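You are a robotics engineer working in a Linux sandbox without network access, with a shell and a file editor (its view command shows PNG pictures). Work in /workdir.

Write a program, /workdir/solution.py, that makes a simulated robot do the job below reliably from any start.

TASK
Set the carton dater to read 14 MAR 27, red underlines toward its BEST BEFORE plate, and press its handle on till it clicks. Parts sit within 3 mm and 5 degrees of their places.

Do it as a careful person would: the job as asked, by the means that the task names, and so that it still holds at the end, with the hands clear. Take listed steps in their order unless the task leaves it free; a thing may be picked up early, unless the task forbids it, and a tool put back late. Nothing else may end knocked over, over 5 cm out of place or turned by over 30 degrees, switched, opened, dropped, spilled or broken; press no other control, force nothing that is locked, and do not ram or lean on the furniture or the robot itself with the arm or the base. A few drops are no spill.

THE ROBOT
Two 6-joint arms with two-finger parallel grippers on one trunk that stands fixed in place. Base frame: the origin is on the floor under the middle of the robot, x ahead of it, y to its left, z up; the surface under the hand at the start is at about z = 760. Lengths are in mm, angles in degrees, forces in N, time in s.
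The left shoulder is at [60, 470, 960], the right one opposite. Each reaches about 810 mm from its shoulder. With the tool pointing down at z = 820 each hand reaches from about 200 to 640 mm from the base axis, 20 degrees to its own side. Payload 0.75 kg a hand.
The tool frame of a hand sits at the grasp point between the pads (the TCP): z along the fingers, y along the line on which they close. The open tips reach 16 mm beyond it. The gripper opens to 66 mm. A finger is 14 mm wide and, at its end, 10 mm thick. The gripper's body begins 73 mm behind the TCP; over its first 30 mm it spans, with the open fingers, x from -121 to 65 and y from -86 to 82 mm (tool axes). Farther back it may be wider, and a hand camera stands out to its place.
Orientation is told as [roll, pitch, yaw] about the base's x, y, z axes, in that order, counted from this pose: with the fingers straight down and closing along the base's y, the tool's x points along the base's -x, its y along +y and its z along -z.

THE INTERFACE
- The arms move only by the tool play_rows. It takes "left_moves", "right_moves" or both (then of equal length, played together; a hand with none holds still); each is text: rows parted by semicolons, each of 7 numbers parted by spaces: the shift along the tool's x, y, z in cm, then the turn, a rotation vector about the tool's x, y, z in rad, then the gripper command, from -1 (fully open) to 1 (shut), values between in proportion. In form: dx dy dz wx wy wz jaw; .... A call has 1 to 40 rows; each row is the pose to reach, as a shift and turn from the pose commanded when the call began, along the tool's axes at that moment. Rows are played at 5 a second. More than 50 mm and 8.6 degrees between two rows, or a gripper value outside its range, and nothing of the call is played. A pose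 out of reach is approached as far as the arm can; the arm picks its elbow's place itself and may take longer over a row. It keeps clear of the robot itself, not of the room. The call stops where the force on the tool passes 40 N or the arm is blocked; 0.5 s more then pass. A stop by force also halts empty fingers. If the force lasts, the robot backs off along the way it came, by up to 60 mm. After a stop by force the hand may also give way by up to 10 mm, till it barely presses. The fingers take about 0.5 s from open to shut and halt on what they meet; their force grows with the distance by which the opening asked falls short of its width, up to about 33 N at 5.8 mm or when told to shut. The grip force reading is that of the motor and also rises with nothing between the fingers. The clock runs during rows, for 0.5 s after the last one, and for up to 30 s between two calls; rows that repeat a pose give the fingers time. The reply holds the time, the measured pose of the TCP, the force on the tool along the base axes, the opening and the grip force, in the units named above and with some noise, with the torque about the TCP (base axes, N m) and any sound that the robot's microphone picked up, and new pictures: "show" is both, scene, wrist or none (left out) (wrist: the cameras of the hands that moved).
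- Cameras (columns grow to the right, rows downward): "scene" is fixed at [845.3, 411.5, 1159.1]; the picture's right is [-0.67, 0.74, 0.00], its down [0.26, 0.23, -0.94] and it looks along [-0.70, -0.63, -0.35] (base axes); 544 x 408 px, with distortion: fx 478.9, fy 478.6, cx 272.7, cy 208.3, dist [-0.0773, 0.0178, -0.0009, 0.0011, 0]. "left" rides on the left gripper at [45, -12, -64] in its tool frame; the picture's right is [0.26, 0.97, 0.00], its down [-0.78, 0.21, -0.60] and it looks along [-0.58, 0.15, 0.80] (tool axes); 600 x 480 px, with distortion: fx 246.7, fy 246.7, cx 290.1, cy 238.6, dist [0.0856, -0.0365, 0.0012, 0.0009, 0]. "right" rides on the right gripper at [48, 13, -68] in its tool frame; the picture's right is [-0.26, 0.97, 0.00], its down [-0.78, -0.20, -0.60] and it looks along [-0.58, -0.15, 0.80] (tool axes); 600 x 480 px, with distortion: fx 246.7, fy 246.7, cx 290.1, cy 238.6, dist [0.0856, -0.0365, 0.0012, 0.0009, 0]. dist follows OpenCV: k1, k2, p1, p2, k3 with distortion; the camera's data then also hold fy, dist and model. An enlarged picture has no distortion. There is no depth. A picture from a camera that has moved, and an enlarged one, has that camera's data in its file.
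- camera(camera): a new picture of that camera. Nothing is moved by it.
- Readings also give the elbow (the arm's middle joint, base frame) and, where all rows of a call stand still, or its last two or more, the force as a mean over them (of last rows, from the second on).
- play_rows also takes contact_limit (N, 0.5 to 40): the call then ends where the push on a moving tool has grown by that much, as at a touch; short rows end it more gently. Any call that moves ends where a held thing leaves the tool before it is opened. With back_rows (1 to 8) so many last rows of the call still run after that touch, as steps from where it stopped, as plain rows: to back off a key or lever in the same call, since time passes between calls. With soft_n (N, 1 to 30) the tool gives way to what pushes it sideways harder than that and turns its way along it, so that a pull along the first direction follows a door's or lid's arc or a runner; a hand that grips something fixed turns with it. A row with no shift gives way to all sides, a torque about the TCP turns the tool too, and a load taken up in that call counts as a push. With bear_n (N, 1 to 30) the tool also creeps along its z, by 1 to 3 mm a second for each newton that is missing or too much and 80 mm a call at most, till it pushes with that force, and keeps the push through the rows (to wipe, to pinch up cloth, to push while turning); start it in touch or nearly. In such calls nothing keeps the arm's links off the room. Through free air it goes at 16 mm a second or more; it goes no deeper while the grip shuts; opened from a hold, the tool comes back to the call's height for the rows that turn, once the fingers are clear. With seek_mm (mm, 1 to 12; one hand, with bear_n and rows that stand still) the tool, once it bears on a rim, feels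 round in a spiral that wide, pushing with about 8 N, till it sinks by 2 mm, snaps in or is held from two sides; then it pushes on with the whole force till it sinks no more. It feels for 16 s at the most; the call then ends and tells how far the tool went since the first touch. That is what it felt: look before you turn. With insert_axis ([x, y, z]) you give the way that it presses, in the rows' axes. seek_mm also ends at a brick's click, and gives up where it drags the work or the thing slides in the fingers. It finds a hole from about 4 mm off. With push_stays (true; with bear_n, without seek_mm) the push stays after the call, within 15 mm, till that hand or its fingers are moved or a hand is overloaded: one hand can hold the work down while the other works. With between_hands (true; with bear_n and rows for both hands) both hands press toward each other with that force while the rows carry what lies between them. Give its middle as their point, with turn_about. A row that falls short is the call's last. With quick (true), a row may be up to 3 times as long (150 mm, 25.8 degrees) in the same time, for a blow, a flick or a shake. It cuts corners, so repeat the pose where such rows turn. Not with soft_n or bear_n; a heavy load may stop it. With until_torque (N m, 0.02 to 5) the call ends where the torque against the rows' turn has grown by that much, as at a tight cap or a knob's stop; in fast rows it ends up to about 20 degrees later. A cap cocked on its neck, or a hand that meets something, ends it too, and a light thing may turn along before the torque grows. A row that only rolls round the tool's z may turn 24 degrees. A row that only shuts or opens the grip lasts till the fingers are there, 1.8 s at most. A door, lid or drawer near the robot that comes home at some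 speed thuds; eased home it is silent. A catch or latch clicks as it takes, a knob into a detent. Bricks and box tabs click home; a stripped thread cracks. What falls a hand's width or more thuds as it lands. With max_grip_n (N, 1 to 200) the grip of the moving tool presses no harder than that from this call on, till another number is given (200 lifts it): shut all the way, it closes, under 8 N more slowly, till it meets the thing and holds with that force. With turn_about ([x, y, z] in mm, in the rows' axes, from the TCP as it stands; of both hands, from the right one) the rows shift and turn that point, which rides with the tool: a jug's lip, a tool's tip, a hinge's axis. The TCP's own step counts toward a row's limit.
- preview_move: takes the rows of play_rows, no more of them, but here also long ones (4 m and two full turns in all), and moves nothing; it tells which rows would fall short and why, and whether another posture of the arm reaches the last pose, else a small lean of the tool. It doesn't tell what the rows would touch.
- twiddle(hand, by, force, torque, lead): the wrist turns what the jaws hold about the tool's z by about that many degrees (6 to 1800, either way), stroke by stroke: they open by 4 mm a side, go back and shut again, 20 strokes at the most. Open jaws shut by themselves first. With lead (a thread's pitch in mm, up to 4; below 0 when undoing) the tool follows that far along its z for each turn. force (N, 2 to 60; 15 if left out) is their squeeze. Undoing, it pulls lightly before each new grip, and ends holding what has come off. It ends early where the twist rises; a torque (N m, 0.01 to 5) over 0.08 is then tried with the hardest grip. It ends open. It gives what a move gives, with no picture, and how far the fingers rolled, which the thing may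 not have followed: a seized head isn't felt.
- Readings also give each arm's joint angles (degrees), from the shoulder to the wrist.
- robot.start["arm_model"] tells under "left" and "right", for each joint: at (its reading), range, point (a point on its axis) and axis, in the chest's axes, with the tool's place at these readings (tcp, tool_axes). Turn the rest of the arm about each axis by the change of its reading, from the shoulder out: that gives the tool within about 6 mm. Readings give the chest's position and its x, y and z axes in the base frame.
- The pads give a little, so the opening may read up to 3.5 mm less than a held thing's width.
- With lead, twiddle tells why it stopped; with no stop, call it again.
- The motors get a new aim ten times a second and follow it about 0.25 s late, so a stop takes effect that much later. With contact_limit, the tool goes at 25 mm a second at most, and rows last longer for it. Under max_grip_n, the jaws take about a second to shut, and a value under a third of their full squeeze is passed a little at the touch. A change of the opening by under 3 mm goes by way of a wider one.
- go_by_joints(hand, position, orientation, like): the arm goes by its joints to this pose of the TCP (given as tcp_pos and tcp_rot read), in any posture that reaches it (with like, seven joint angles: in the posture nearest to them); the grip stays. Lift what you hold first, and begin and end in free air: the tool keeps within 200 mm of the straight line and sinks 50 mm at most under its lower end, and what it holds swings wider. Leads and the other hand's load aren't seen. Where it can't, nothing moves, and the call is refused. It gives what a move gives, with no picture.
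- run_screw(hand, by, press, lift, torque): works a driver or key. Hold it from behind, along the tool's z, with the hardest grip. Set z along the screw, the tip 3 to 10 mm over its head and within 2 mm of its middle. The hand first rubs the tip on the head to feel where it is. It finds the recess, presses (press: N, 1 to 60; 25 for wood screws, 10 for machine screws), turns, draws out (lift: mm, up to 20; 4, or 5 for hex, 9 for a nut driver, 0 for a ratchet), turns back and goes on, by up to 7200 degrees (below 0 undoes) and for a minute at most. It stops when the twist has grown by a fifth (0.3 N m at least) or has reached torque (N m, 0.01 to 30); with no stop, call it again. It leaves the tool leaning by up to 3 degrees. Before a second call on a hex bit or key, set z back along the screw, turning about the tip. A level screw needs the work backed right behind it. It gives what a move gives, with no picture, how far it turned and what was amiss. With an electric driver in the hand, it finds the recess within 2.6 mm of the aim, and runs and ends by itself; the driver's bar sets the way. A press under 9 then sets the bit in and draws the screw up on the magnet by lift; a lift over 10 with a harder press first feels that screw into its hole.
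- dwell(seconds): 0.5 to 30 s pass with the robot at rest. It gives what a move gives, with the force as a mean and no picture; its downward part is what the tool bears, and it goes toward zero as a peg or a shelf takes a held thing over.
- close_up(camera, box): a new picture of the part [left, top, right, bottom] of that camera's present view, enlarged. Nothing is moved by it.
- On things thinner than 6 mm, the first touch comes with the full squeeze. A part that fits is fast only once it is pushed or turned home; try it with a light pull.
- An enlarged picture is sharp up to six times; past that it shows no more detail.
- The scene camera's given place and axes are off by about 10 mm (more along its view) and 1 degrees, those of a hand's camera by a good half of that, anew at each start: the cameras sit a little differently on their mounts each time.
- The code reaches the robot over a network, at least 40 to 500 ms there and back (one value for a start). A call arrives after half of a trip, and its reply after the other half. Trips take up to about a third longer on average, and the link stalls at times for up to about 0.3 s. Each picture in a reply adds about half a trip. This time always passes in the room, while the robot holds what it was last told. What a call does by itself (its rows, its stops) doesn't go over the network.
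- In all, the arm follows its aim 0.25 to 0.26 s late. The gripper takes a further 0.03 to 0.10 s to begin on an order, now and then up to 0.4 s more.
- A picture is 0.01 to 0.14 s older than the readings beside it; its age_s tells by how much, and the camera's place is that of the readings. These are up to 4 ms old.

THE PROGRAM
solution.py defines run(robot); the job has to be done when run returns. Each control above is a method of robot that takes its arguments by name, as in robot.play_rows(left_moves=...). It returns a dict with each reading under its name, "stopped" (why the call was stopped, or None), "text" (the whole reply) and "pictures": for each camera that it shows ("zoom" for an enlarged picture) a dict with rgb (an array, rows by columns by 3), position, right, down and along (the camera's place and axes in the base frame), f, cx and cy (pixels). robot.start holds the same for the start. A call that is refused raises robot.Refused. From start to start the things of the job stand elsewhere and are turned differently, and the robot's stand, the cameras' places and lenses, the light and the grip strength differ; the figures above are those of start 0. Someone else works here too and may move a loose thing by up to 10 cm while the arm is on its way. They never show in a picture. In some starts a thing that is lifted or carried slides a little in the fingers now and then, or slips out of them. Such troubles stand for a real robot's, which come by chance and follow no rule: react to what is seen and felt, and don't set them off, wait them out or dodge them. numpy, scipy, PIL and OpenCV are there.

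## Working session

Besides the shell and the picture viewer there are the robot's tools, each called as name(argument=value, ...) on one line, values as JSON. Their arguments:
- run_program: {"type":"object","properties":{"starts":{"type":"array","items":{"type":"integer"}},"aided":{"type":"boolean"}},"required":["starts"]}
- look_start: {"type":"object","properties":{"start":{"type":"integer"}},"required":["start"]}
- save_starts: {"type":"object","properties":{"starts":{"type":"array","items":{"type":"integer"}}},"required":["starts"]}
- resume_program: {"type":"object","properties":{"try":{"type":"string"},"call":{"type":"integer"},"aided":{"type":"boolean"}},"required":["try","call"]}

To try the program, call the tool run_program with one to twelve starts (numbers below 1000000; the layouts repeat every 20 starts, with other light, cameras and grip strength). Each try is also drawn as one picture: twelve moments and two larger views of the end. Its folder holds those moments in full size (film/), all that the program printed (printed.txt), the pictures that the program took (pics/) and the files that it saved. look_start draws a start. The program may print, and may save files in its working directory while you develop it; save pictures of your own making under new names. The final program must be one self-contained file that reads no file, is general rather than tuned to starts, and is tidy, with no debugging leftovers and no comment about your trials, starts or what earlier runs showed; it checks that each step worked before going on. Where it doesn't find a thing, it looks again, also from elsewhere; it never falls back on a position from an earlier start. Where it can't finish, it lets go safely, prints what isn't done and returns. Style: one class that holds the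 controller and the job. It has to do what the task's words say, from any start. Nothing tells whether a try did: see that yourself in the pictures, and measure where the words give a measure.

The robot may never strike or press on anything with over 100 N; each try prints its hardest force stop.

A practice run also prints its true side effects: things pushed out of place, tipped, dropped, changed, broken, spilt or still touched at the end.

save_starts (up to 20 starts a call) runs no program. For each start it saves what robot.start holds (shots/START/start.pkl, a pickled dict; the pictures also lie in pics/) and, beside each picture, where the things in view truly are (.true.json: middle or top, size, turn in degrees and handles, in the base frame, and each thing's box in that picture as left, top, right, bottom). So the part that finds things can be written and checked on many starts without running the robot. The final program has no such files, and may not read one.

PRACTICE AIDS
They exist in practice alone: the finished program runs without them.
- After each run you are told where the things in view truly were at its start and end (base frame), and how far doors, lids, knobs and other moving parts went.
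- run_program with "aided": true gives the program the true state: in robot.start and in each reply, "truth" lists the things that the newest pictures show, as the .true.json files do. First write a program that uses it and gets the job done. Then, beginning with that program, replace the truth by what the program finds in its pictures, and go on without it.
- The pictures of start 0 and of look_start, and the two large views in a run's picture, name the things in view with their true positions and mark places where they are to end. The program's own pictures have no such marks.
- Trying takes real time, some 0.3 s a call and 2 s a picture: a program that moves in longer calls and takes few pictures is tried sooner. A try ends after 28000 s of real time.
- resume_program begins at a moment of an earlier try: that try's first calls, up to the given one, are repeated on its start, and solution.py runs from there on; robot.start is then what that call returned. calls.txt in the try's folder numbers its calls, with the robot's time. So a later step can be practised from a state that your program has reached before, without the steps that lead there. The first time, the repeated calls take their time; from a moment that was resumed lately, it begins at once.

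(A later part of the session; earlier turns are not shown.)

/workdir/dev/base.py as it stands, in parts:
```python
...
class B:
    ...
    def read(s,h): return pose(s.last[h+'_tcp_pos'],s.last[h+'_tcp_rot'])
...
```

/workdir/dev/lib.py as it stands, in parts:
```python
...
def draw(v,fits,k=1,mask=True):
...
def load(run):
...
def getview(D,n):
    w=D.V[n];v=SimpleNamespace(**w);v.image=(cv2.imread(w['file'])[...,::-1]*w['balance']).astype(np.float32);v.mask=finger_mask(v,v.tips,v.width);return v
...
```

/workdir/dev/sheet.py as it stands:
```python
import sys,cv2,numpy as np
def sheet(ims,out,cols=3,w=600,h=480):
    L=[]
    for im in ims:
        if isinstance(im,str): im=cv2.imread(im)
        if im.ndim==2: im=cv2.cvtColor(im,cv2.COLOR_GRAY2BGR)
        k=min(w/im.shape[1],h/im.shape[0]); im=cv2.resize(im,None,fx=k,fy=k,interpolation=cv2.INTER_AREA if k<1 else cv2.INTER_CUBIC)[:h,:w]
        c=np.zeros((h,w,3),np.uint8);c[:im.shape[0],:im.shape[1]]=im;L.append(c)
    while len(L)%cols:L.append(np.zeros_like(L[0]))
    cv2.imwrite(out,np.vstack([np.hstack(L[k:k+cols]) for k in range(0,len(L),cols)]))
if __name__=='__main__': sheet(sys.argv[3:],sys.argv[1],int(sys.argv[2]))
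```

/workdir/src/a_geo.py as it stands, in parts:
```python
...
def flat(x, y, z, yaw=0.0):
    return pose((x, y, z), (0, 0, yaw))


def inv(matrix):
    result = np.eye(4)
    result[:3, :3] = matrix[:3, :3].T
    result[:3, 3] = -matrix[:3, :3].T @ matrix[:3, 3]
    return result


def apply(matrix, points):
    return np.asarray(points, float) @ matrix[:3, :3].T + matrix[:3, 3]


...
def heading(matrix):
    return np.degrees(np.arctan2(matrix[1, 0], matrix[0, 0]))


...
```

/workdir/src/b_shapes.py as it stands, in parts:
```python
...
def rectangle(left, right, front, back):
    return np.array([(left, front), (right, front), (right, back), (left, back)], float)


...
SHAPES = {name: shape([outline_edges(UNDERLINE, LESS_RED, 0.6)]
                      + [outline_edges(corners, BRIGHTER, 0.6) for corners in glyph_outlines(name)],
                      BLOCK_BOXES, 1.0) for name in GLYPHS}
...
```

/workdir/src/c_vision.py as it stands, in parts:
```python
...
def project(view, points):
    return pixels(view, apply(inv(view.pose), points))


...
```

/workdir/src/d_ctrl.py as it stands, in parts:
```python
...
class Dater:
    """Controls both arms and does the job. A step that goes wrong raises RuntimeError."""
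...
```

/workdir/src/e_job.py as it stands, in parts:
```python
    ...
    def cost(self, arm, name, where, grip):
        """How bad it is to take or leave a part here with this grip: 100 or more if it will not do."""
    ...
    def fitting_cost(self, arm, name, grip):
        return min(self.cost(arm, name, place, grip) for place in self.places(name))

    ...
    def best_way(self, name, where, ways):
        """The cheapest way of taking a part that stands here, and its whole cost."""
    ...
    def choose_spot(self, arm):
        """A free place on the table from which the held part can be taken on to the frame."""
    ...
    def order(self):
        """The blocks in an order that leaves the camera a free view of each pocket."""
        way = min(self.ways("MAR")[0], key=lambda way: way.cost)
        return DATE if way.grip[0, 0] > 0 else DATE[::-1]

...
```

```bash
cd /workdir/dev; cat > plan.py <<'E'
import sys,pickle,json,glob,time
exec(''.join(open('/workdir/src/'+f).read() for f in('a_geo.py','b_shapes.py','c_vision.py','d_ctrl.py','e_job.py')))
np.set_printoptions(precision=0,suppress=True,linewidth=200)
NM={'dater frame':'frame','dater handle':'handle','type case':'case','march block':'MAR','may block':'MAY','digit one block':'1','digit two block':'2','digit three block':'3','digit four block':'4','digit seven block':'7','digit nine block':'9'}
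def truth(s):
    T={}
    for f in glob.glob(f'/workdir/shots/{s}/pics/*.true.json'):
        for t in json.load(open(f))['things']:
            if t['name'] in NM: n=NM[t['name']];T[n]=flat(*t['centre'][:2],778 if n=='frame' else t['foot_top_z'][1],t['yaw'])
    return T
def dater(s):
    d=Dater(SimpleNamespace(start=pickle.load(open(f'/workdir/shots/{s}/start.pkl','rb'))));d.things=truth(s);return d
def gs(g): return 'y%d t%d d%d'%(round(np.degrees(np.arctan2(-g[0,1],g[1,1])))%360,round(np.degrees(np.arcsin(-g[2,0]))),-g[2,3])
if __name__=='__main__':
  for s in (map(int,sys.argv[1:]) if sys.argv[1:] else [s for s in range(20) if s!=5]):
    d=dater(s);t0=time.time();print('==',s,'frame',d.things['frame'][:2,3],round(heading(d.things['frame'])),'handle',d.things['handle'][:2,3],round(heading(d.things['handle'])))
    for name in d.order()+('handle',):
        line=name+':'
        for leg in range(3):
            ways,limit=d.ways(name);way,c=d.best_way(name,d.things[name],ways)
            if way is None: line+=' NO WAY';break
            arm=way.arm;line+=' %s[%s] pick %.1f'%(arm.hand[0],gs(way.grip),d.cost(arm,name,d.things[name],way.grip));d.things.pop(name);arm.holds,arm.hold=name,inv(way.grip)
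            if way.direct: line+=' fit %.1f'%d.fitting_cost(arm,name,way.grip);arm.holds=None;d.fitted.append(name);break
            w=d.choose_spot(arm);line+=' put %s %d %.1f'%(w[:2,3],heading(w),d.cost(arm,name,w,way.grip));d.things[name]=w;arm.holds=None
        if name in('1','MAR','7','handle') or 'NO' in line or 'd7' in line: print('   ',line)
    print('    %.1fs'%(time.time()-t0))
E
python plan.py
```

```text
== 0 frame [ 430. -130.] 72 handle [ 373. -317.] -117
    7: l[y0 t0 d10] pick 0.0 put [285. -20.] 29 0.0 r[y0 t0 d10] pick 0.0 fit 0.0
    MAR: l[y0 t0 d10] pick 0.0 put [285. -20.] 29 0.0 r[y0 t0 d10] pick 0.0 fit 0.0
    1: l[y0 t0 d10] pick 0.0 put [285. -20.] 29 0.0 r[y0 t0 d10] pick 0.0 fit 0.0
    handle: r[y0 t0 d14] pick 0.0 fit 0.0
    3.7s
== 1 frame [ 372. -107.] 32 handle [ 387. -416.] -16
    7: l[y0 t0 d10] pick 0.0 put [285. -40.] 150 0.4 r[y0 t0 d10] pick 0.0 fit 0.0
    MAR: l[y0 t0 d10] pick 0.0 put [285. -40.] 150 0.4 r[y0 t0 d10] pick 0.0 fit 0.0
    1: r[y0 t-15 d10] pick 1.8 fit 2.8
    handle: r[y0 t0 d14] pick 0.0 fit 0.0
    2.8s
== 2 frame [457. -97.] -141 handle [ 425. -224.] 166
    1: l[y0 t0 d10] pick 0.0 put [285.   0.] 180 0.0 r[y180 t15 d10] pick 0.7 fit 1.3
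    MAR: l[y0 t0 d10] pick 0.0 put [285.   0.] 0 0.0 r[y180 t0 d10] pick 0.0 fit 0.1
    7: l[y0 t0 d10] pick 0.0 put [285.   0.] 0 0.0 r[y180 t0 d10] pick 0.0 fit 0.0
    handle: r[y0 t0 d14] pick 0.0 fit 0.7
    5.7s
== 3 frame [432.  41.] -77 handle [ 326. -152.] 73
    7: l[y180 t-15 d10] pick 0.7 fit 1.9
    MAR: l[y180 t0 d10] pick 0.0 fit 1.9
    1: l[y0 t0 d10] pick 0.0 fit 0.0
    handle: r[y180 t30 d14] pick 3.7 fit 6.9
    0.7s
== 4 frame [348. -55.] -110 handle [ 404. -321.] 30
    1: l[y0 t15 d10] pick 0.7 fit 1.4
    MAR: l[y0 t15 d10] pick 0.7 fit 3.5
    7: l[y0 t0 d10] pick 0.0 put [285.  40.] 150 0.0 r[y180 t0 d10] pick 0.6 fit 0.0
    handle: r[y0 t0 d14] pick 0.0 fit 0.0
    1.9s
== 6 frame [ 290. -188.] 85 handle [ 483. -224.] -87
    7: l[y180 t30 d7] pick 3.8 fit 3.5
    MAR: l[y0 t0 d10] pick 0.0 put [285. -20.] 29 0.0 r[y0 t0 d10] pick 0.0 fit 0.0
    1: l[y0 t0 d10] pick 0.0 put [285. -20.] 29 0.0 r[y0 t0 d10] pick 0.0 fit 0.0
    handle: r[y0 t0 d14] pick 0.0 fit 0.0
    3.8s
== 7 frame [404. -82.] -102 handle [ 365. -258.] -119
    1: l[y0 t30 d7] pick 3.1 fit 3.2
    MAR: l[y0 t0 d10] pick 0.0 put [285.   0.] 0 0.0 r[y180 t0 d10] pick 0.0 fit 0.0
    7: l[y0 t0 d10] pick 0.0 put [285.   0.] 0 0.0 r[y180 t0 d10] pick 0.0 fit 0.0
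    handle: r[y180 t0 d14] pick 0.0 fit 0.0
    4.3s
== 8 frame [350.  25.] -76 handle [ 407. -161.] 60
    7: l[y0 t15 d10] pick 0.7 fit 1.3
    MAR: l[y0 t0 d10] pick 0.0 fit 0.0
    1: l[y0 t0 d10] pick 0.0 fit 0.0
    handle: r[y0 t-15 d14] pick 0.7 fit 0.7
    0.8s
== 9 frame [ 322. -118.] 104 handle [ 436. -281.] -144
    7: l[y180 t15 d10] pick 0.7 fit 1.4
    MAR: l[y0 t0 d10] pick 0.0 put [285.   0.] 29 0.0 r[y0 t0 d10] pick 0.0 fit 0.0
    1: r[y180 t15 d10] pick 2.6 fit 1.3
    handle: r[y180 t0 d14] pick 0.0 fit 0.0
    2.2s
== 10 frame [423. -90.] -78 handle [ 343. -272.] -29
    7: l[y0 t0 d10] pick 0.0 put [285.   0.] 0 0.0 r[y0 t0 d10] pick 0.0 fit 0.0
    MAR: l[y0 t30 d7] pick 3.8 fit 5.1
    4: l[y0 t30 d7] pick 3.7 fit 3.0
    1: l[y180 t-15 d10] pick 1.0 fit 4.4
    handle: r[y0 t0 d14] pick 0.0 fit 0.0
    2.0s
== 11 frame [ 331. -132.] 46 handle [ 459. -164.] -80
    7: l[y0 t0 d10] pick 0.0 put [285.   0.] 0 0.0 r[y0 t0 d10] pick 0.0 fit 0.0
    MAR: l[y0 t0 d10] pick 0.0 put [285.   0.] 0 0.0 r[y0 t0 d10] pick 0.0 fit 0.0
    1: l[y0 t0 d10] pick 0.0 put [285.   0.] 0 0.0 r[y0 t0 d10] pick 0.0 fit 0.0
    handle: r[y0 t0 d14] pick 0.0 fit 0.0
    4.2s
== 12 frame [389. 163.] 1 handle [488. -81.] -157
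    7: l[y0 t0 d10] pick 0.0 fit 0.0
    MAR: l[y0 t0 d10] pick 0.0 fit 0.0
    1: l[y0 t0 d10] pick 0.0 fit 0.0
    handle: r[y180 t15 d14] pick 0.7 put [285.   0.] -90 0.7 l[y0 t0 d14] pick 0.0 fit 0.0
    1.5s
== 13 frame [ 448. -108.] 159 handle [ 452. -330.] -36
    7: l[y0 t0 d10] pick 0.0 put [285.   0.] 0 0.0 r[y0 t0 d10] pick 0.0 fit 0.0
    MAR: l[y0 t0 d10] pick 0.0 put [285.   0.] 0 0.0 r[y0 t0 d10] pick 0.0 fit 0.0
    1: l[y0 t0 d10] pick 0.0 put [285.   0.] 0 0.0 r[y0 t0 d10] pick 0.0 fit 0.0
    handle: r[y0 t0 d14] pick 0.0 fit 0.0
    5.7s
== 14 frame [423. -51.] -66 handle [ 379. -222.] 166
    7: l[y0 t30 d7] pick 2.9 fit 5.8
    2: l[y0 t30 d7] pick 2.8 fit 3.1
    MAR: l[y0 t30 d7] pick 2.8 fit 2.8
    1: l[y0 t15 d10] pick 0.7 fit 1.3
    handle: r[y0 t-15 d14] pick 0.7 fit 0.8
    0.6s
== 15 frame [428. -25.] -15 handle [ 367. -245.] -46
    1: l[y0 t15 d10] pick 0.7 fit 1.3
    MAR: l[y0 t15 d10] pick 0.7 fit 4.0
    7: l[y0 t30 d7] pick 3.8 fit 8.2
    handle: r[y0 t-15 d14] pick 0.7 fit 2.8
    0.6s
== 16 frame [459.  45.] 133 handle [ 479. -148.] -23
    1: l[y180 t15 d10] pick 0.7 fit 4.4
    MAR: l[y180 t15 d10] pick 0.7 fit 1.3
    7: l[y180 t0 d10] pick 0.0 fit 0.0
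    handle: r[y0 t0 d14] pick 0.0 put [285.   0.] 90 0.0 l[y180 t15 d14] pick 0.7 fit 0.7
    1.2s
== 17 frame [327. -27.] -54 handle [ 337. -218.] -1
    7: l[y0 t15 d10] pick 0.7 fit 1.7
    MAR: l[y0 t0 d10] pick 0.0 fit 1.8
    1: l[y0 t0 d10] pick 0.0 fit 0.0
    handle: r[y0 t0 d14] pick 0.0 fit 0.0
    0.8s
== 18 frame [ 375. -170.] 73 handle [404.   0.] -176
    7: l[y0 t0 d10] pick 0.0 put [285.  40.] -30 0.0 r[y0 t0 d10] pick 0.6 fit 0.0
    MAR: l[y0 t0 d10] pick 0.0 put [285.  40.] -30 0.0 r[y0 t0 d10] pick 0.6 fit 0.0
    1: l[y0 t0 d10] pick 0.0 put [285.  40.] -30 0.0 r[y0 t0 d10] pick 0.6 fit 0.0
    handle: r[y0 t-15 d14] pick 0.9 fit 0.7
    4.1s
== 19 frame [382.   8.] 137 handle [ 295. -178.] 65
    1: l[y180 t15 d10] pick 0.7 fit 1.8
    MAR: l[y180 t0 d10] pick 0.0 fit 1.9
    7: l[y180 t0 d10] pick 0.0 fit 0.0
    handle: r[y0 t-15 d14] pick 0.7 fit 3.3
    0.9s
```

run_program(starts=[0])

```text
start 0: the program ran to its end; ended at 779 s after 366 calls; force stops 0; side effects: none; picture: runs/010_start0/film.png
truly, at the start (base frame, mm): dater frame middle [430.0, -130.0, 774.0], turned 72.0 degrees; digit seven block middle [388.0, 178.0, 781.0], turned -106.0 degrees; digit one block middle [365.0, 97.0, 781.0], turned -106.0 degrees; march block middle [448.0, 161.0, 781.0], turned -106.0 degrees; digit two block middle [436.0, 121.0, 781.0], turned -106.0 degrees; digit four block middle [414.0, 40.0, 781.0], turned -106.0 degrees; dater handle middle [373.0, -317.0, 794.0], turned -117.0 degrees; digit three block middle [354.0, 56.0, 781.0], turned -106.0 degrees; may block middle [377.0, 137.0, 781.0], turned -106.0 degrees; digit nine block middle [425.0, 80.0, 781.0], turned -106.0 degrees; type case middle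 [401.0, 109.0, 767.0], turned -106.0 degrees; sealed nutmeg pouch middle [575.0, -235.0, 767.0]; waybill sticker middle [575.0, -420.0, 761.0], turned -94.0 degrees; label backing card middle [575.0, -420.0, 760.0], turned -94.0 degrees; teacup middle [570.0, 50.0, 791.0], turned 60.0 degrees; teacup middle [580.0, -70.0, 791.0], turned -70.0 degrees
truly, at the end (base frame, mm): dater frame middle [433.0, -126.0, 774.0], turned 72.0 degrees; digit seven block middle [441.0, -83.0, 777.0], turned 72.0 degrees; digit one block middle [365.0, 97.0, 781.0], turned -105.0 degrees; march block middle [427.0, -124.0, 777.0], turned 73.0 degrees; digit two block middle [434.0, -103.0, 777.0], turned 72.0 degrees; digit four block middle [421.0, -145.0, 777.0], turned 72.0 degrees; dater handle middle [373.0, -317.0, 794.0], turned -117.0 degrees; may block middle [376.0, 137.0, 781.0], turned -105.0 degrees; waybill sticker middle [575.0, -420.0, 761.0], turned -94.0 degrees; label backing card middle [575.0, -420.0, 760.0], turned -94.0 degrees; open mango pouch middle [610.0, 365.0, 768.0]; sealed nutmeg pouch middle [575.0, -235.0, 767.0]; type case middle [400.0, 109.0, 767.0], turned -105.0 degrees; thank-you card middle [560.0, 190.0, 761.0], turned -95.0 degrees; digit nine block middle [424.0, 80.0, 781.0], turned -105.0 degrees; digit three block middle [354.0, 56.0, 781.0], turned -105.0 degrees
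  0.18] 
  pic 86 track 4 score 0.98 n 237 moved [ 0.12 -0.06 -0.24  0.12  0.16  0.36] at [ 416.57 -147.15  830.28] 72.6
  pic 86 track frame score 0.83 n 112 moved [ 0.37 -0.01  0.2   0.03 -0.03  0.06] at [ 428.41 -127.35  776.79] 72.4
   mv 751.4 r 2 d [ -0.42   0.9  -16.45] err [-0.79 -0.42 -0.01] dq [ 0.07 -0.03  0.05 -0.11  0.16  0.22] 
  pic 87 track 4 score 0.97 n 233 moved [ 0.   -0.01 -0.04  0.04  0.04  0.  ] at [ 415.39 -146.56  813.75] 72.3
  pic 87 track frame score 0.81 n 100 moved [ 0.35  0.24 -0.18  0.04 -0.02  0.05] at [ 428.29 -126.94  776.61] 72.5
   mv 754.0 r 1 d [ 0.69  0.81 -2.13] err [ 0.28 -1.19 -0.03] dq [-0.11 -0.08  0.15 -0.05 -0.04 -0.07] 
   mv 755.6 r 1 d [-0.27  1.1  -0.  ] err [-0.39  0.99  0.13] dq [ 0.05 -0.08  0.13  0.18 -0.25 -0.25] 
   mv 757.1 r 1 d [ 0.37 -0.99 -0.  ] err [ 0.18 -0.34  0.22] dq [-0.02  0.02 -0.09 -0.06  0.16 -0.09] 
   mv 758.7 r 1 d [-0.25  0.27 -0.  ] err [ 0.26 -0.17  0.1 ] dq [ 0.01  0.   -0.02 -0.11  0.02 -0.23] 
758.7 >> lower ['right', array([ 415.93, -146.11,  801.61,    0.  ,    0.  ,   72.46]), '.']
   mv 761.0 r 5 d [ -0.17   0.33 -12.42] err [-0.55 -0.97 -0.7 ] dq [-0.01  0.02  0.12 -0.08  0.05  0.14] ('F', [0.6, 0.0, -0.9])
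   -> -2.703275857747826
761.0 >> lower ['right', array([ 415.93, -146.11,  790.61,    0.  ,    0.  ,   72.46]), '.']
   mv 763.4 r 5 d [  0.55   0.97 -11.3 ] err [-0.12 -0.58  4.91] dq [ 0.01 -0.64  0.11 -0.13  0.47  0.02] ('F', [-3.5, -4.0, 2.9])
   mv 765.1 r 2 d [ 0.12  0.58 -4.91] err [1.38 0.59 4.96] dq [-0.01 -0.47 -0.23 -0.13  0.42 -0.09] ('F', [0.5, -1.0, 6.1])
   mv 766.9 r 2 d [-1.38 -0.59 -4.96] err [1.37 0.6  4.96] dq [-0.   -0.48 -0.21 -0.15  0.4   0.12] ('F', [-2.2, -1.6, 6.9])
   -> 1.9649854800373987
766.9 >> release ['right']
   mv 770.8 r 5 d [-0. -0. 32.] err [-0.06 -0.2   1.7 ] dq [ 0.02 -0.22  0.03 -0.09  0.14  0.19] 
770.8 >> inspect ['right', '4']
  pic 88 track 4 score 0.99 n 263 moved [-0.05  0.04  0.72  0.28 -0.2  -0.23] at [ 417.2  -145.56  793.29] 72.2
  pic 88 track frame score 0.83 n 116 moved [ 1.07 -0.61  0.17 -0.07 -0.07 -0.11] at [ 429.19 -126.11  776.78] 72.3
   error [-0.17 -0.47  2.51  0.28 -0.2  -0.17]
Trouble: part 4 does not sit in its place
Not done: 1, 4, handle not fitted, because part 4 does not sit in its place.
   mv 773.8 l 1 d [ 0.17 -0.16 -1.63] err [-0.62  0.   -0.96] dq [ 0.11  0.16  0.03 -0.21  0.11  0.05] 
   mv 778.9 r 18 d [ -77.58 -234.77  143.74] err [-0.29  0.65  2.04] dq [ 0.21 -0.47  0.07 -0.1  -0.08  0.01]
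```

```bash
cd /workdir/dev; grep -v "^   mv" ../runs/010_start0/printed.txt | cut -c1-170 | grep -v "^ *-*[0-9. -]*\]" | sed -n 18,200p
```

```text
   left case [-0.1   0.17  0.16 -0.08  0.03 -0.  ]
   left case [0.12 0.14 0.22 0.   0.02 0.03]
   left case [ 0.28 -0.16  0.09 -0.08  0.12 -0.01]
   left case [-0.27 -0.12  0.02 -0.01  0.05  0.01]
{'case': (array([395.34, 107.81, 774.  ]), np.float64(74.5)), 'frame': (array([ 425.91, -131.85,  778.  ]), np.float64(71.6))}
130.6 >> search ['handle']
145.2 >> search ['MAR']
  pic 22 track 4 score 0.96 n 258 moved [-1.88 -1.64  4.86  0.05  0.05 -0.27] at [407.34  40.84 800.86] -105.5
  pic 22 track 1 score 0.94 n 234 moved [-0.53 -0.25  2.56  0.15 -0.04  0.26] at [359.52  96.43 798.56] -105.3
  pic 22 track 3 score 0.92 n 243 moved [-1.82 -0.44  4.45  0.06  0.07 -0.18] at [348.44  56.98 800.45] -105.5
  pic 22 track 2 score 0.93 n 244 moved [-0.47 -1.39  4.09  0.07 -0.03 -0.63] at [429.55 120.54 800.09] -105.9
  pic 22 track 7 score 0.84 n 199 moved [ 0.4  -0.36  4.22  0.12 -0.04  0.37] at [381.52 176.73 800.22] -105.1
  pic 22 track 9 score 0.98 n 258 moved [-1.23 -1.38  4.01  0.06 -0.01 -1.8 ] at [418.55  80.49 800.01] -105.8
  pic 22 track MAY score 0.89 n 244 moved [-0.11 -0.2   2.21  0.12 -0.   -0.46] at [370.64 136.65 798.21] -105.7
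  pic 22 track MAR score 0.90 n 256 moved [ 0.31 -1.02  2.97  0.07 -0.01  0.02] at [440.95 160.46 798.97] -105.3
150.0 >> take ['left', '7', array([  0.,   0., -10.,   0., 180.,   0.])]
  pic 23 track 7 score 1.00 n 239 moved [-1.13  1.14 -1.95  0.23 -0.04 -0.17] at [382.92 177.52 798.27] -105.3
  pic 24 track 7 score 1.00 n 240 moved [ 0.33 -0.2  -0.03  0.29 -0.02  0.1 ] at [382.63 177.26 798.24] -105.2
  pic 25 track 7 score 1.00 n 209 moved [-0.03  0.42  0.01  0.43  0.28 -0.06] at [382.46 177.64 826.5 ] -105.0
169.8 >> put_down ['left']
169.8 >> choose_spot ['left']
  pic 26 track 7 score 0.99 n 206 moved [ 0.03 -0.03 -0.03 -0.03 -0.1   0.05] at [286.01 -20.32 879.69] 59.7
185.4 >> lower ['left', array([285., -20., 791.,   0.,   0.,  60.]), '.']
   -> 1.1872179668314402
188.0 >> release ['left']
192.0 >> take ['right', '7', array([  0.,   0., -10.,   0., 180.,   0.])]
  pic 27 track 7 score 0.96 n 246 moved [ 1.8  -0.68  0.69  0.01  0.12 -0.12] at [286.47 -19.75 792.87] 59.8
  pic 28 track 7 score 1.00 n 259 moved [ 0.15  0.31 -0.46 -0.01  0.24 -0.04] at [286.27 -19.47 792.42] 59.8
  pic 29 track 7 score 0.95 n 203 moved [-0.69 -0.38  0.03 -0.4   0.43  0.75] at [285.08 -21.68 818.25] 60.6
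217.3 >> insert ['right']
  pic 30 track 7 score 0.98 n 222 moved [-0.21 -0.08 -4.1   0.21 -2.79 -0.12] at [433.2  -87.52 829.65] 71.5
  pic 30 track frame score 0.89 n 166 moved [ 1.11  0.6  -0.91 -0.03 -0.01  0.2 ] at [ 425.7  -130.6   777.09] 71.8
  pic 31 track 7 score 0.99 n 224 moved [-0.17  0.07  0.35  0.09 -0.12  0.01] at [432.07 -87.26 814.56] 71.8
  pic 31 track frame score 0.90 n 155 moved [-0.27  0.38  0.14  0.01  0.02  0.  ] at [ 425.25 -130.74  777.23] 71.8
233.4 >> lower ['right', array([433.3 , -87.07, 802.23,   0.  ,   0.  ,  71.79]), '.']
   -> 6.7835443770289885
Trouble: part 7 caught on the rim
240.1 >> recover []
243.2 >> insert ['right']
  pic 32 track 7 score 0.96 n 217 moved [ 0.17 -0.04  0.98  0.19  4.78 -0.13] at [433.82 -86.08 833.5 ] 71.5
  pic 32 track frame score 0.89 n 162 moved [-0.04  0.17 -0.17 -0.04  0.01 -0.05] at [ 425.08 -130.73  777.07] 71.7
  pic 33 track 7 score 0.97 n 220 moved [ 0.09 -0.05 -0.2   0.09  0.12  0.01] at [433.35 -85.33 812.07] 71.8
  pic 33 track frame score 0.92 n 165 moved [ 0.71 -0.2   0.11  0.02 -0.02  0.1 ] at [ 425.49 -130.12  777.18] 71.8
255.4 >> lower ['right', array([433.5 , -86.44, 802.18,   0.  ,   0.  ,  71.84]), '.']
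   -> -2.634063468632462
257.8 >> lower ['right', array([433.5 , -86.44, 791.18,   0.  ,   0.  ,  71.84]), '.']
   -> 1.128601690475648
261.9 >> release ['right']
265.9 >> inspect ['right', '7']
  pic 34 track 7 score 1.00 n 237 moved [-0.59  0.13  1.05  0.29 -0.19  0.04] at [434.09 -86.97 793.36] 71.8
  pic 34 track frame score 0.89 n 148 moved [ 0.01 -0.11  0.16 -0.   -0.05 -0.04] at [ 425.59 -130.14  777.33] 71.8
   error [-0.33 -0.59  2.02  0.29 -0.19 -0.01]
265.9 >> take ['left', '2', array([  0.,   0., -10.,   0., 180.,   0.])]
  pic 35 track 2 score 0.90 n 237 moved [-0.72  1.03 -0.95  0.01  0.11  0.39] at [430.74 120.95 799.14] -105.5
  pic 36 track 2 score 1.00 n 264 moved [ 0.05  0.32 -0.76  0.21 -0.    0.13] at [431.03 120.82 798.38] -105.3
  pic 37 track 2 score 1.00 n 236 moved [ 0.7   0.28 -0.09  0.57  0.2   0.06] at [430.18 121.54 824.6 ] -105.3
291.1 >> put_down ['left']
291.1 >> choose_spot ['left']
  pic 38 track 2 score 0.98 n 232 moved [-0.04 -0.02  0.01  0.   -0.16  0.08] at [284.7  -20.68 875.96] 60.1
306.8 >> lower ['left', array([285., -20., 791.,   0.,   0.,  60.]), '.']
   -> 1.0403399808232052
309.4 >> release ['left']
313.3 >> take ['right', '2', array([  0.,   0., -10.,   0., 180.,   0.])]
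  pic 39 track 2 score 0.95 n 267 moved [ 1.85 -0.87  0.92  0.05  0.08 -0.06] at [287.13 -19.72 792.96] 59.9
  pic 40 track 2 score 0.98 n 277 moved [ 0.25  0.35 -0.5  -0.01  0.22  0.06] at [286.95 -19.33 792.47] 60.0
  pic 41 track 2 score 0.97 n 231 moved [-0.26 -0.52  0.08 -0.07  0.34  0.15] at [286.   -21.08 819.37] 60.0
335.1 >> insert ['right']
  pic 42 track 2 score 0.96 n 228 moved [ 0.09 -0.04 -0.11 -0.07  0.26 -0.04] at [ 426.22 -106.32  832.85] 72.0
  pic 42 track frame score 0.88 n 167 moved [ 0.02 -0.22 -0.26 -0.01  0.02 -0.05] at [ 425.81 -130.19  777.07] 71.7
  pic 43 track 2 score 0.97 n 230 moved [-0.03  0.01  0.05 -0.07  0.02 -0.05] at [ 426.42 -107.15  814.69] 71.8
  pic 43 track frame score 0.88 n 152 moved [ 0.05  0.1  -0.25  0.03 -0.02  0.06] at [ 425.73 -130.11  776.82] 71.8
355.4 >> lower ['right', array([ 426.9 , -107.34,  801.82,    0.  ,    0.  ,   71.8 ]), '.']
   -> 7.352881002713389
Trouble: part 2 caught on the rim
362.1 >> recover []
365.2 >> insert ['right']
  pic 44 track 2 score 0.98 n 233 moved [-0.04 -0.02  0.07  0.04 -0.02  0.18] at [ 426.77 -106.94  833.51] 72.1
  pic 44 track frame score 0.87 n 167 moved [ 0.06 -0.17  0.02 -0.02  0.02 -0.05] at [ 425.91 -130.1   776.84] 71.8
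  pic 45 track 2 score 0.97 n 231 moved [ 0.03 -0.02 -0.05  0.38  0.04  0.06] at [ 426.96 -106.58  815.16] 71.8
  pic 45 track frame score 0.89 n 155 moved [ 0.23  0.21  0.37  0.02 -0.02  0.04] at [ 425.78 -129.82  777.21] 71.8
376.3 >> lower ['right', array([ 426.96, -107.04,  802.21,    0.  ,    0.  ,   71.8 ]), '.']
   -> -1.3916549987256985
378.7 >> lower ['right', array([ 426.96, -107.04,  791.21,    0.  ,    0.  ,   71.8 ]), '.']
   -> 1.0404079481207873
384.6 >> release ['right']
388.5 >> inspect ['right', '2']
  pic 46 track 2 score 0.96 n 253 moved [-0.07 -0.23  1.    0.54 -0.4   0.45] at [ 428.54 -106.21  793.25] 72.2
  pic 46 track frame score 0.85 n 159 moved [ 2.1  -0.69 -0.01 -0.   -0.11 -0.25] at [ 427.09 -128.04  777.21] 71.5
   error [-0.83 -0.46  2.05  0.55 -0.4   0.61]
Trouble: part 2 does not sit in its place
388.5 >> recover []
391.8 >> take ['right', '2', array([  0.,   0., -10.,   0., 180.,   0.])]
  pic 47 track 2 score 0.98 n 258 moved [-0.24  0.01  0.05  0.02 -0.03 -0.04] at [ 428.45 -106.43  793.3 ] 72.1
  pic 48 track 2 score 0.98 n 258 moved [ 0.5   0.07 -0.17  0.05 -0.02 -0.13] at [ 428.54 -105.94  793.13] 72.0
  pic 49 track 2 score 0.97 n 231 moved [-0.11 -0.35 -0.29 -0.04  0.78  0.25] at [ 428.6  -106.32  823.26] 72.1
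406.6 >> insert ['right']
  pic 50 track 2 score 0.96 n 227 moved [ 0.02 -0.04 -0.05 -0.15  0.01  0.05] at [ 429.26 -103.53  833.43] 71.3
  pic 50 track frame score 0.88 n 170 moved [-0.02 -0.1  -0.36 -0.02  0.03 -0.06] at [ 427.18 -128.09  776.85] 71.5
  pic 51 track 2 score 0.97 n 231 moved [-0.01  0.02  0.03 -0.09  0.05 -0.06] at [ 427.62 -105.83  815.07] 71.6
  pic 51 track frame score 0.89 n 151 moved [-0.14  0.04  0.03  0.02 -0.03  0.07] at [ 427.1  -128.21  776.88] 71.6
417.9 >> lower ['right', array([ 428.36, -105.44,  801.88,    0.  ,    0.  ,   71.55]), '.']
   -> -2.091242081091764
422.2 >> lower ['right', array([ 428.36, -105.44,  790.88,    0.  ,    0.  ,   71.55]), '.']
   -> 1.6377940592137747
428.0 >> release ['right']
431.9 >> inspect ['right', '2']
  pic 52 track 2 score 0.97 n 256 moved [-0.42 -0.    0.8   0.62 -0.42  0.06] at [ 429.46 -105.46  793.32] 71.5
  pic 52 track frame score 0.86 n 158 moved [ 0.67 -0.51  0.37 -0.   -0.11 -0.03] at [ 427.8  -127.73  777.25] 71.5
   error [-0.35 -0.52  2.06  0.62 -0.42 -0.04]
431.9 >> take ['left', 'MAR', array([  0.,   0., -10.,   0., 180.,   0.])]
  pic 53 track MAR score 1.00 n 286 moved [-0.51  1.42 -1.07  0.27  0.06 -0.06] at [442.45 160.58 797.9 ] -105.3
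  pic 54 track MAR score 1.00 n 287 moved [-0.52 -0.38  0.14  0.3   0.15  0.07] at [442.22 161.18 798.04] -105.3
  pic 55 track MAR score 1.00 n 270 moved [ 0.73 -0.24  0.17  0.14  0.53  0.26] at [440.42 161.36 824.06] -105.2
458.8 >> put_down ['left']
458.8 >> choose_spot ['left']
  pic 56 track MAR score 0.99 n 268 moved [ 0.09 -0.02 -0.11 -0.04 -0.03  0.04] at [284.57 -19.05 873.54] 60.2
475.0 >> lower ['left', array([285., -20., 791.,   0.,   0.,  60.]), '.']
   -> 0.8858893805878552
477.4 >> release ['left']
481.5 >> take ['right', 'MAR', array([  0.,   0., -10.,   0., 180.,   0.])]
  pic 57 track MAR score 1.00 n 303 moved [ 1.86 -0.53  0.02  0.06  0.31 -0.22] at [286.84 -19.77 791.9 ] 59.8
  pic 58 track MAR score 1.00 n 308 moved [ 0.15  0.21  0.24 -0.03  0.46  0.07] at [286.73 -19.53 792.14] 59.9
  pic 59 track MAR score 1.00 n 263 moved [-0.97  0.33 -0.4  -0.16  0.8   0.44] at [286.47 -20.24 819.78] 60.6
510.0 >> insert ['right']
  pic 60 track MAR score 1.00 n 269 moved [-0.19 -0.04 -2.83  0.31 -2.12  0.21] at [ 422.32 -125.02  829.49] 71.9
  pic 60 track frame score 0.82 n 164 moved [ 0.43 -0.17 -0.2  -0.02 -0.06 -0.  ] at [ 428.09 -127.38  777.05] 71.5
  pic 61 track MAR score 0.99 n 267 moved [-0.04  0.01  0.06  0.04 -0.02  0.01] at [ 421.84 -126.69  812.71] 71.4
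  pic 61 track frame score 0.83 n 149 moved [-0.13 -0.14 -0.17  0.01 -0.02 -0.01] at [ 428.18 -127.55  776.88] 71.5
530.8 >> lower ['right', array([ 422.49, -125.65,  801.88,    0.  ,    0.  ,   71.51]), '.']
   -> 6.470539023205788
Trouble: part MAR caught on the rim
537.7 >> recover []
541.0 >> insert ['right']
  pic 62 track MAR score 1.00 n 268 moved [ 0.06 -0.01  1.43  0.22  4.76  0.16] at [ 421.67 -125.07  833.7 ] 71.7
  pic 62 track frame score 0.83 n 154 moved [-0.07  0.01 -0.02 -0.04  0.02 -0.06] at [ 428.15 -127.62  776.87] 71.5
  pic 63 track MAR score 0.99 n 267 moved [-0.03 -0.01 -0.    0.16  0.03  0.03] at [ 422.99 -125.27  811.87] 71.2
  pic 63 track frame score 0.78 n 146 moved [ 0.6   0.26  0.44  0.04 -0.03  0.07] at [ 428.09 -126.96  777.31] 71.5
553.5 >> lower ['right', array([ 422.4 , -125.06,  802.31,    0.  ,    0.  ,   71.53]), '.']
   -> -0.8848957168760307
559.7 >> lower ['right', array([ 422.4 , -125.06,  791.31,    0.  ,    0.  ,   71.53]), '.']
   -> 7.6542310980532875
566.8 >> release ['right']
570.7 >> inspect ['right', 'MAR']
  pic 64 track MAR score 1.00 n 286 moved [-0.98  0.22 -6.24  0.14  0.51  0.93] at [ 423.59 -124.77  792.72] 72.5
  pic 64 track frame score 0.80 n 157 moved [ 1.09 -0.82 -0.24  0.01 -0.04  0.08] at [ 429.21 -126.19  777.07] 71.6
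   error [-0.42 -0.21  1.65  0.14  0.51  0.92]
570.7 >> take ['right', '4', array([   0.  ,    0.  ,  -10.  , -178.46,    0.  ,   23.49])]
  pic 65 track 4 score 0.96 n 258 moved [ 2.74  0.14 -1.94  0.11 -0.22  0.7 ] at [406.74  38.17 798.92] -104.8
  pic 66 track 4 score 0.93 n 253 moved [-0.66 -0.08 -0.57  0.07 -0.22  0.05] at [406.82  38.83 798.35] -104.8
  pic 67 track 4 score 0.98 n 245 moved [ 0.94  0.27  0.06 -0.08 -0.59  0.04] at [406.69  37.2  827.75] -104.6
588.3 >> insert ['right']
  pic 68 track 4 score 0.92 n 230 moved [-0.13  0.04 -0.2   0.01 -0.15 -0.05] at [ 415.41 -146.09  830.09] 71.6
  pic 68 track frame score 0.89 n 104 moved [-2.94  0.25  0.71 -0.01 -0.01 -0.19] at [ 428.05 -128.9   777.78] 71.4
  pic 69 track 4 score 0.94 n 219 moved [ 0.01 -0.02  0.03  0.05 -0.12  0.  ] at [ 416.23 -147.76  814.71] 71.6
  pic 69 track frame score 1.00 n 84 moved [ 0.    0.22  0.43 -0.   -0.01  0.02] at [ 427.84 -128.84  778.2 ] 71.4
615.1 >> lower ['right', array([ 415.15, -147.78,  803.2 ,    0.  ,    0.  ,   71.43]), '.']
   -> -0.7915619463154826
622.0 >> lower ['right', array([ 415.15, -147.78,  792.2 ,    0.  ,    0.  ,   71.43]), '.']
   -> 1.018014979767031
626.3 >> release ['right']
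630.1 >> inspect ['right', '4']
  pic 70 track 4 score 0.94 n 216 moved [-1.96  0.49  0.64 -0.32 -0.37  0.36] at [ 415.36 -148.19  793.86] 71.8
  pic 70 track frame score 0.90 n 108 moved [-1.49  0.66 -0.17 -0.03 -0.01  0.38] at [ 426.74 -130.04  778.03] 71.8
   error [ 1.2  -0.86  1.83 -0.32 -0.37 -0.03]
Trouble: part 4 does not sit in its place
630.1 >> recover []
633.5 >> take ['right', '4', array([   0.,    0.,  -10., -180.,    0.,    0.])]
  pic 71 track 4 score 0.98 n 223 moved [ 0.39  0.07 -0.18  0.03 -0.09  0.08] at [ 415.42 -147.8   793.68] 71.9
  pic 72 track 4 score 0.98 n 219 moved [ 0.09  0.11 -0.52  0.03 -0.12  0.02] at [ 415.35 -147.68  793.16] 71.9
  pic 73 track 4 score 0.98 n 247 moved [ 0.95 -0.55 -0.51  0.42 -0.09  0.26] at [ 416.35 -147.36  823.74] 71.9
646.5 >> insert ['right']
  pic 74 track 4 score 0.96 n 241 moved [ 0.    0.02  0.01  0.1  -0.02  0.  ] at [ 414.28 -150.13  833.66] 71.7
  pic 74 track frame score 0.94 n 91 moved [ 0.   -0.31 -0.76 -0.03 -0.02  0.18] at [ 427.04 -130.14  777.27] 72.0
  pic 75 track 4 score 0.97 n 244 moved [ 0.01  0.01 -0.01  0.04  0.    0.02] at [ 413.3  -150.2   813.86] 72.1
  pic 75 track frame score 0.95 n 77 moved [-0.    0.17  0.21 -0.   -0.01  0.  ] at [ 426.88 -130.09  777.49] 72.0
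654.7 >> lower ['right', array([ 414.37, -149.15,  802.49,    0.  ,    0.  ,   71.99]), '.']
   -> -1.0663517083539773
657.3 >> lower ['right', array([ 414.37, -149.15,  791.49,    0.  ,    0.  ,   71.99]), '.']
   -> 1.1303457576351548
663.1 >> release ['right']
667.1 >> inspect ['right', '4']
  pic 76 track 4 score 0.95 n 216 moved [-0.5  -0.16  1.09  0.1  -1.51  0.14] at [ 415.37 -147.84  793.7 ] 72.0
  pic 76 track frame score 0.87 n 104 moved [ 1.05  0.02 -0.04 -0.04 -0.01 -0.02] at [ 427.18 -129.08  777.44] 72.0
```

```bash
cd /workdir/dev; cat > sh.py <<'E'
from lib import *
import sys
D=load(sys.argv[1]);ns=[int(a) for a in sys.argv[2:]]
L=[]
for n in ns:
    v=getview(D,n);v.image=(v.image.clip(0,255)/255)**.8*255
    im=draw(v,[f for m,_,f in D.fits if m==n],1,False);cv2.putText(im,str(n),(5,22),0,.8,(0,255,255),2);L.append(im)
c=min(3,len(L)) if len(L)<=9 else 4
sheet(L,'a.png',c,600 if c<4 else 480,480 if c<4 else 384)
E
python sh.py 010_start0 30 31 32 33 86 87 88 26 25
```

```text
(no output)
```

View /workdir/dev/a.png

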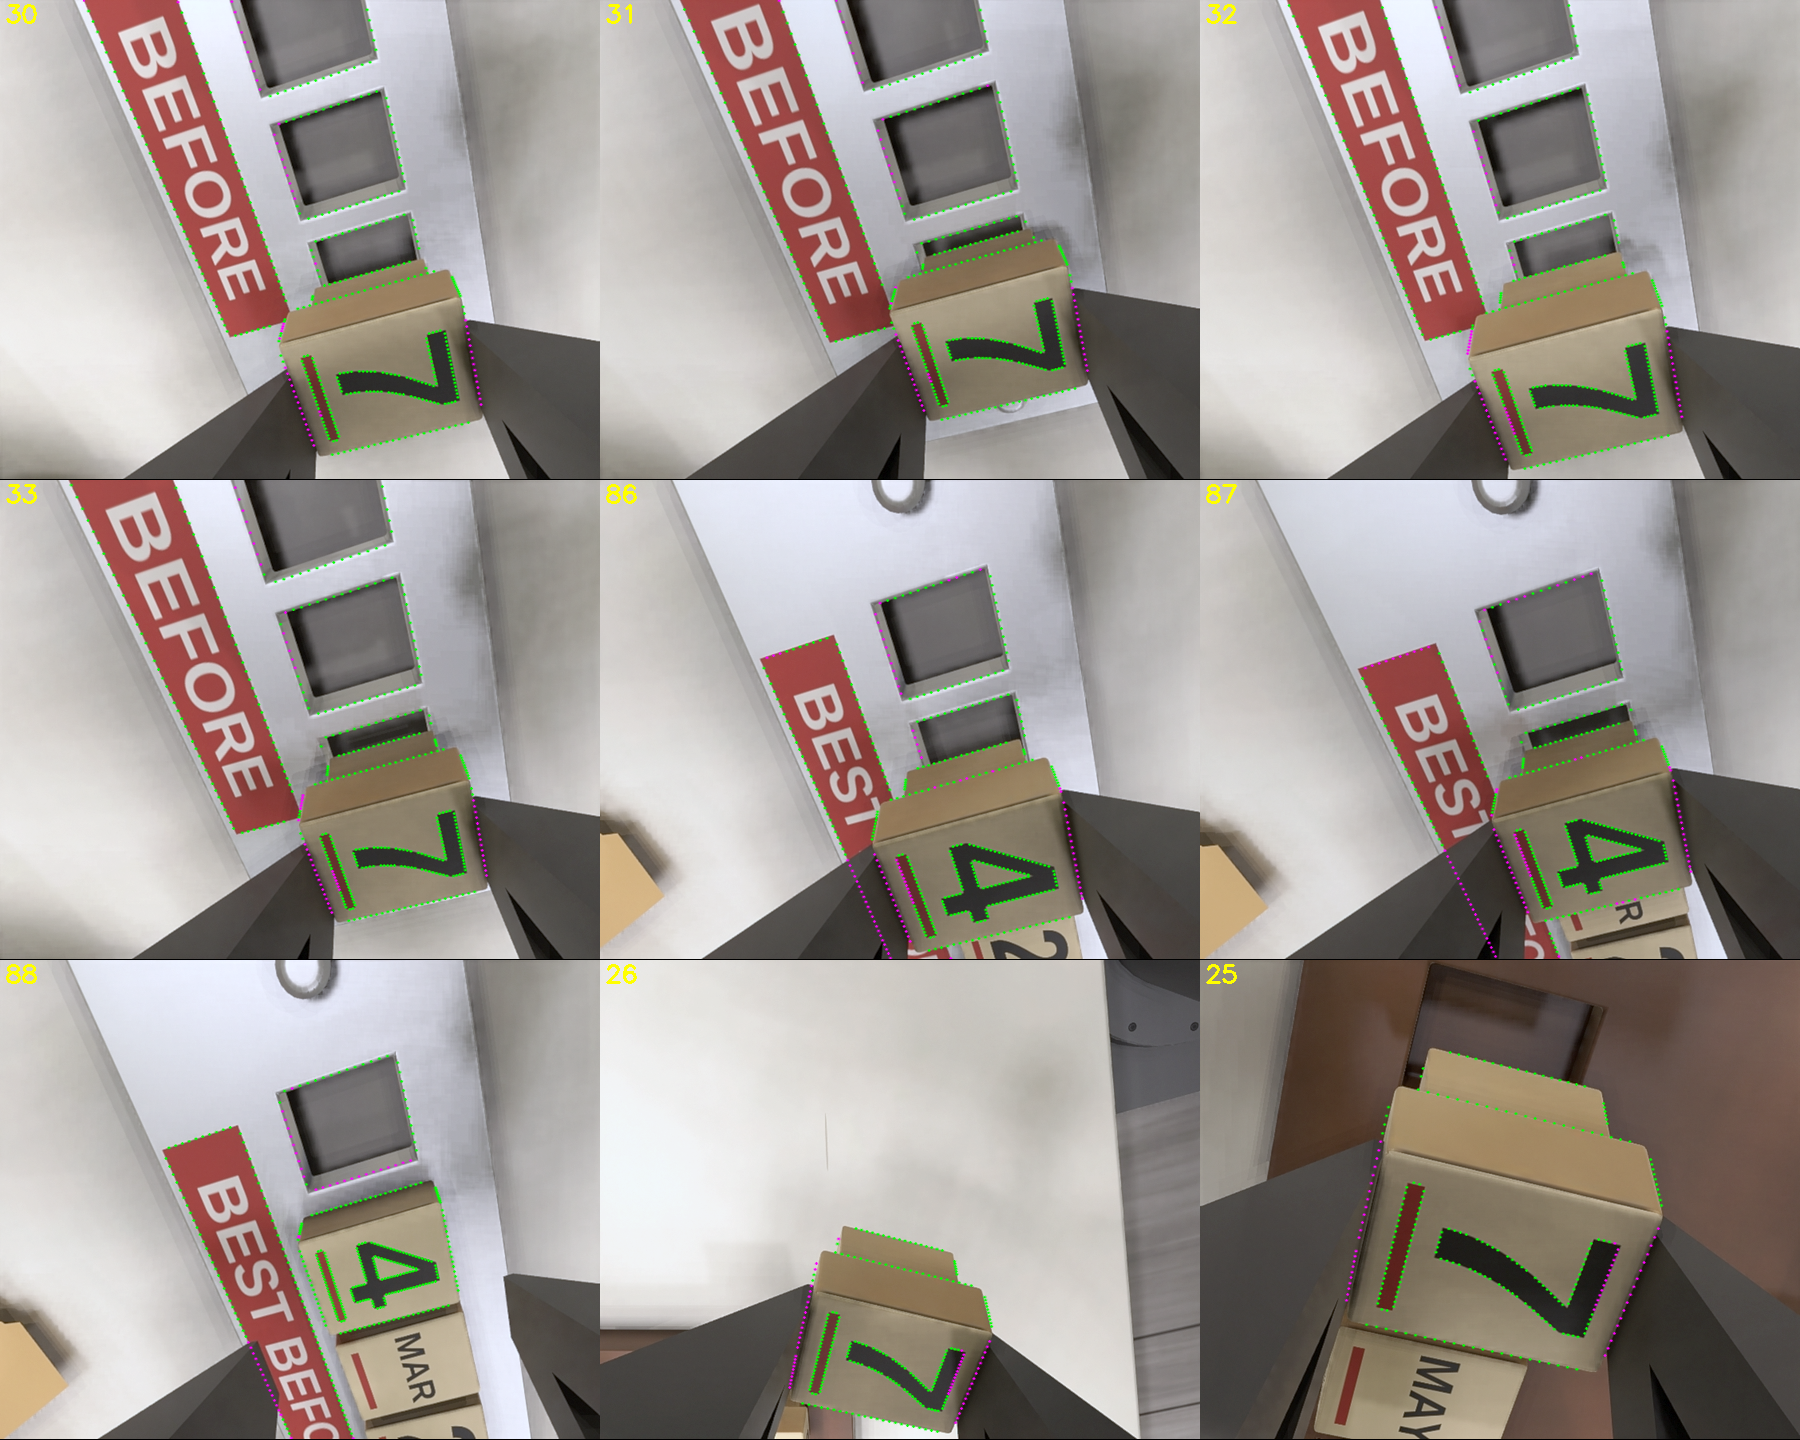

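```bash
cd /workdir/dev; cat > t18.py <<'E'
from lib import *
D=load('010_start0');F={(m,nm):f for m,nm,f in D.fits}
k=10;xs=np.arange(-85,85,1/k);ys=np.arange(35,-35,-1/k);G=np.stack(np.meshgrid(xs,ys),-1);G=np.dstack([G,0*G[...,0]])
L=[]
for n in (30,42,86):
    v=getview(D,n);T=F[n,'frame'].pose
    im=cv2.remap(v.image,*project(v,apply(T,G)).astype(np.float32).transpose(2,0,1),cv2.INTER_CUBIC).clip(0,255).astype(np.uint8)[...,::-1].copy()
    for e in SHAPES['frame'].marks: cv2.circle(im,(int(round((e[0]+85)*k)),int(round((35-e[1])*k))),1,(0,255,0),-1)
    cv2.rectangle(im,(5*k,5*k),(165*k,65*k),(255,0,0),1)
    L.append(im)
cv2.imwrite('a.png',np.vstack(L))
E
python t18.py
```

```text
(no output)
```

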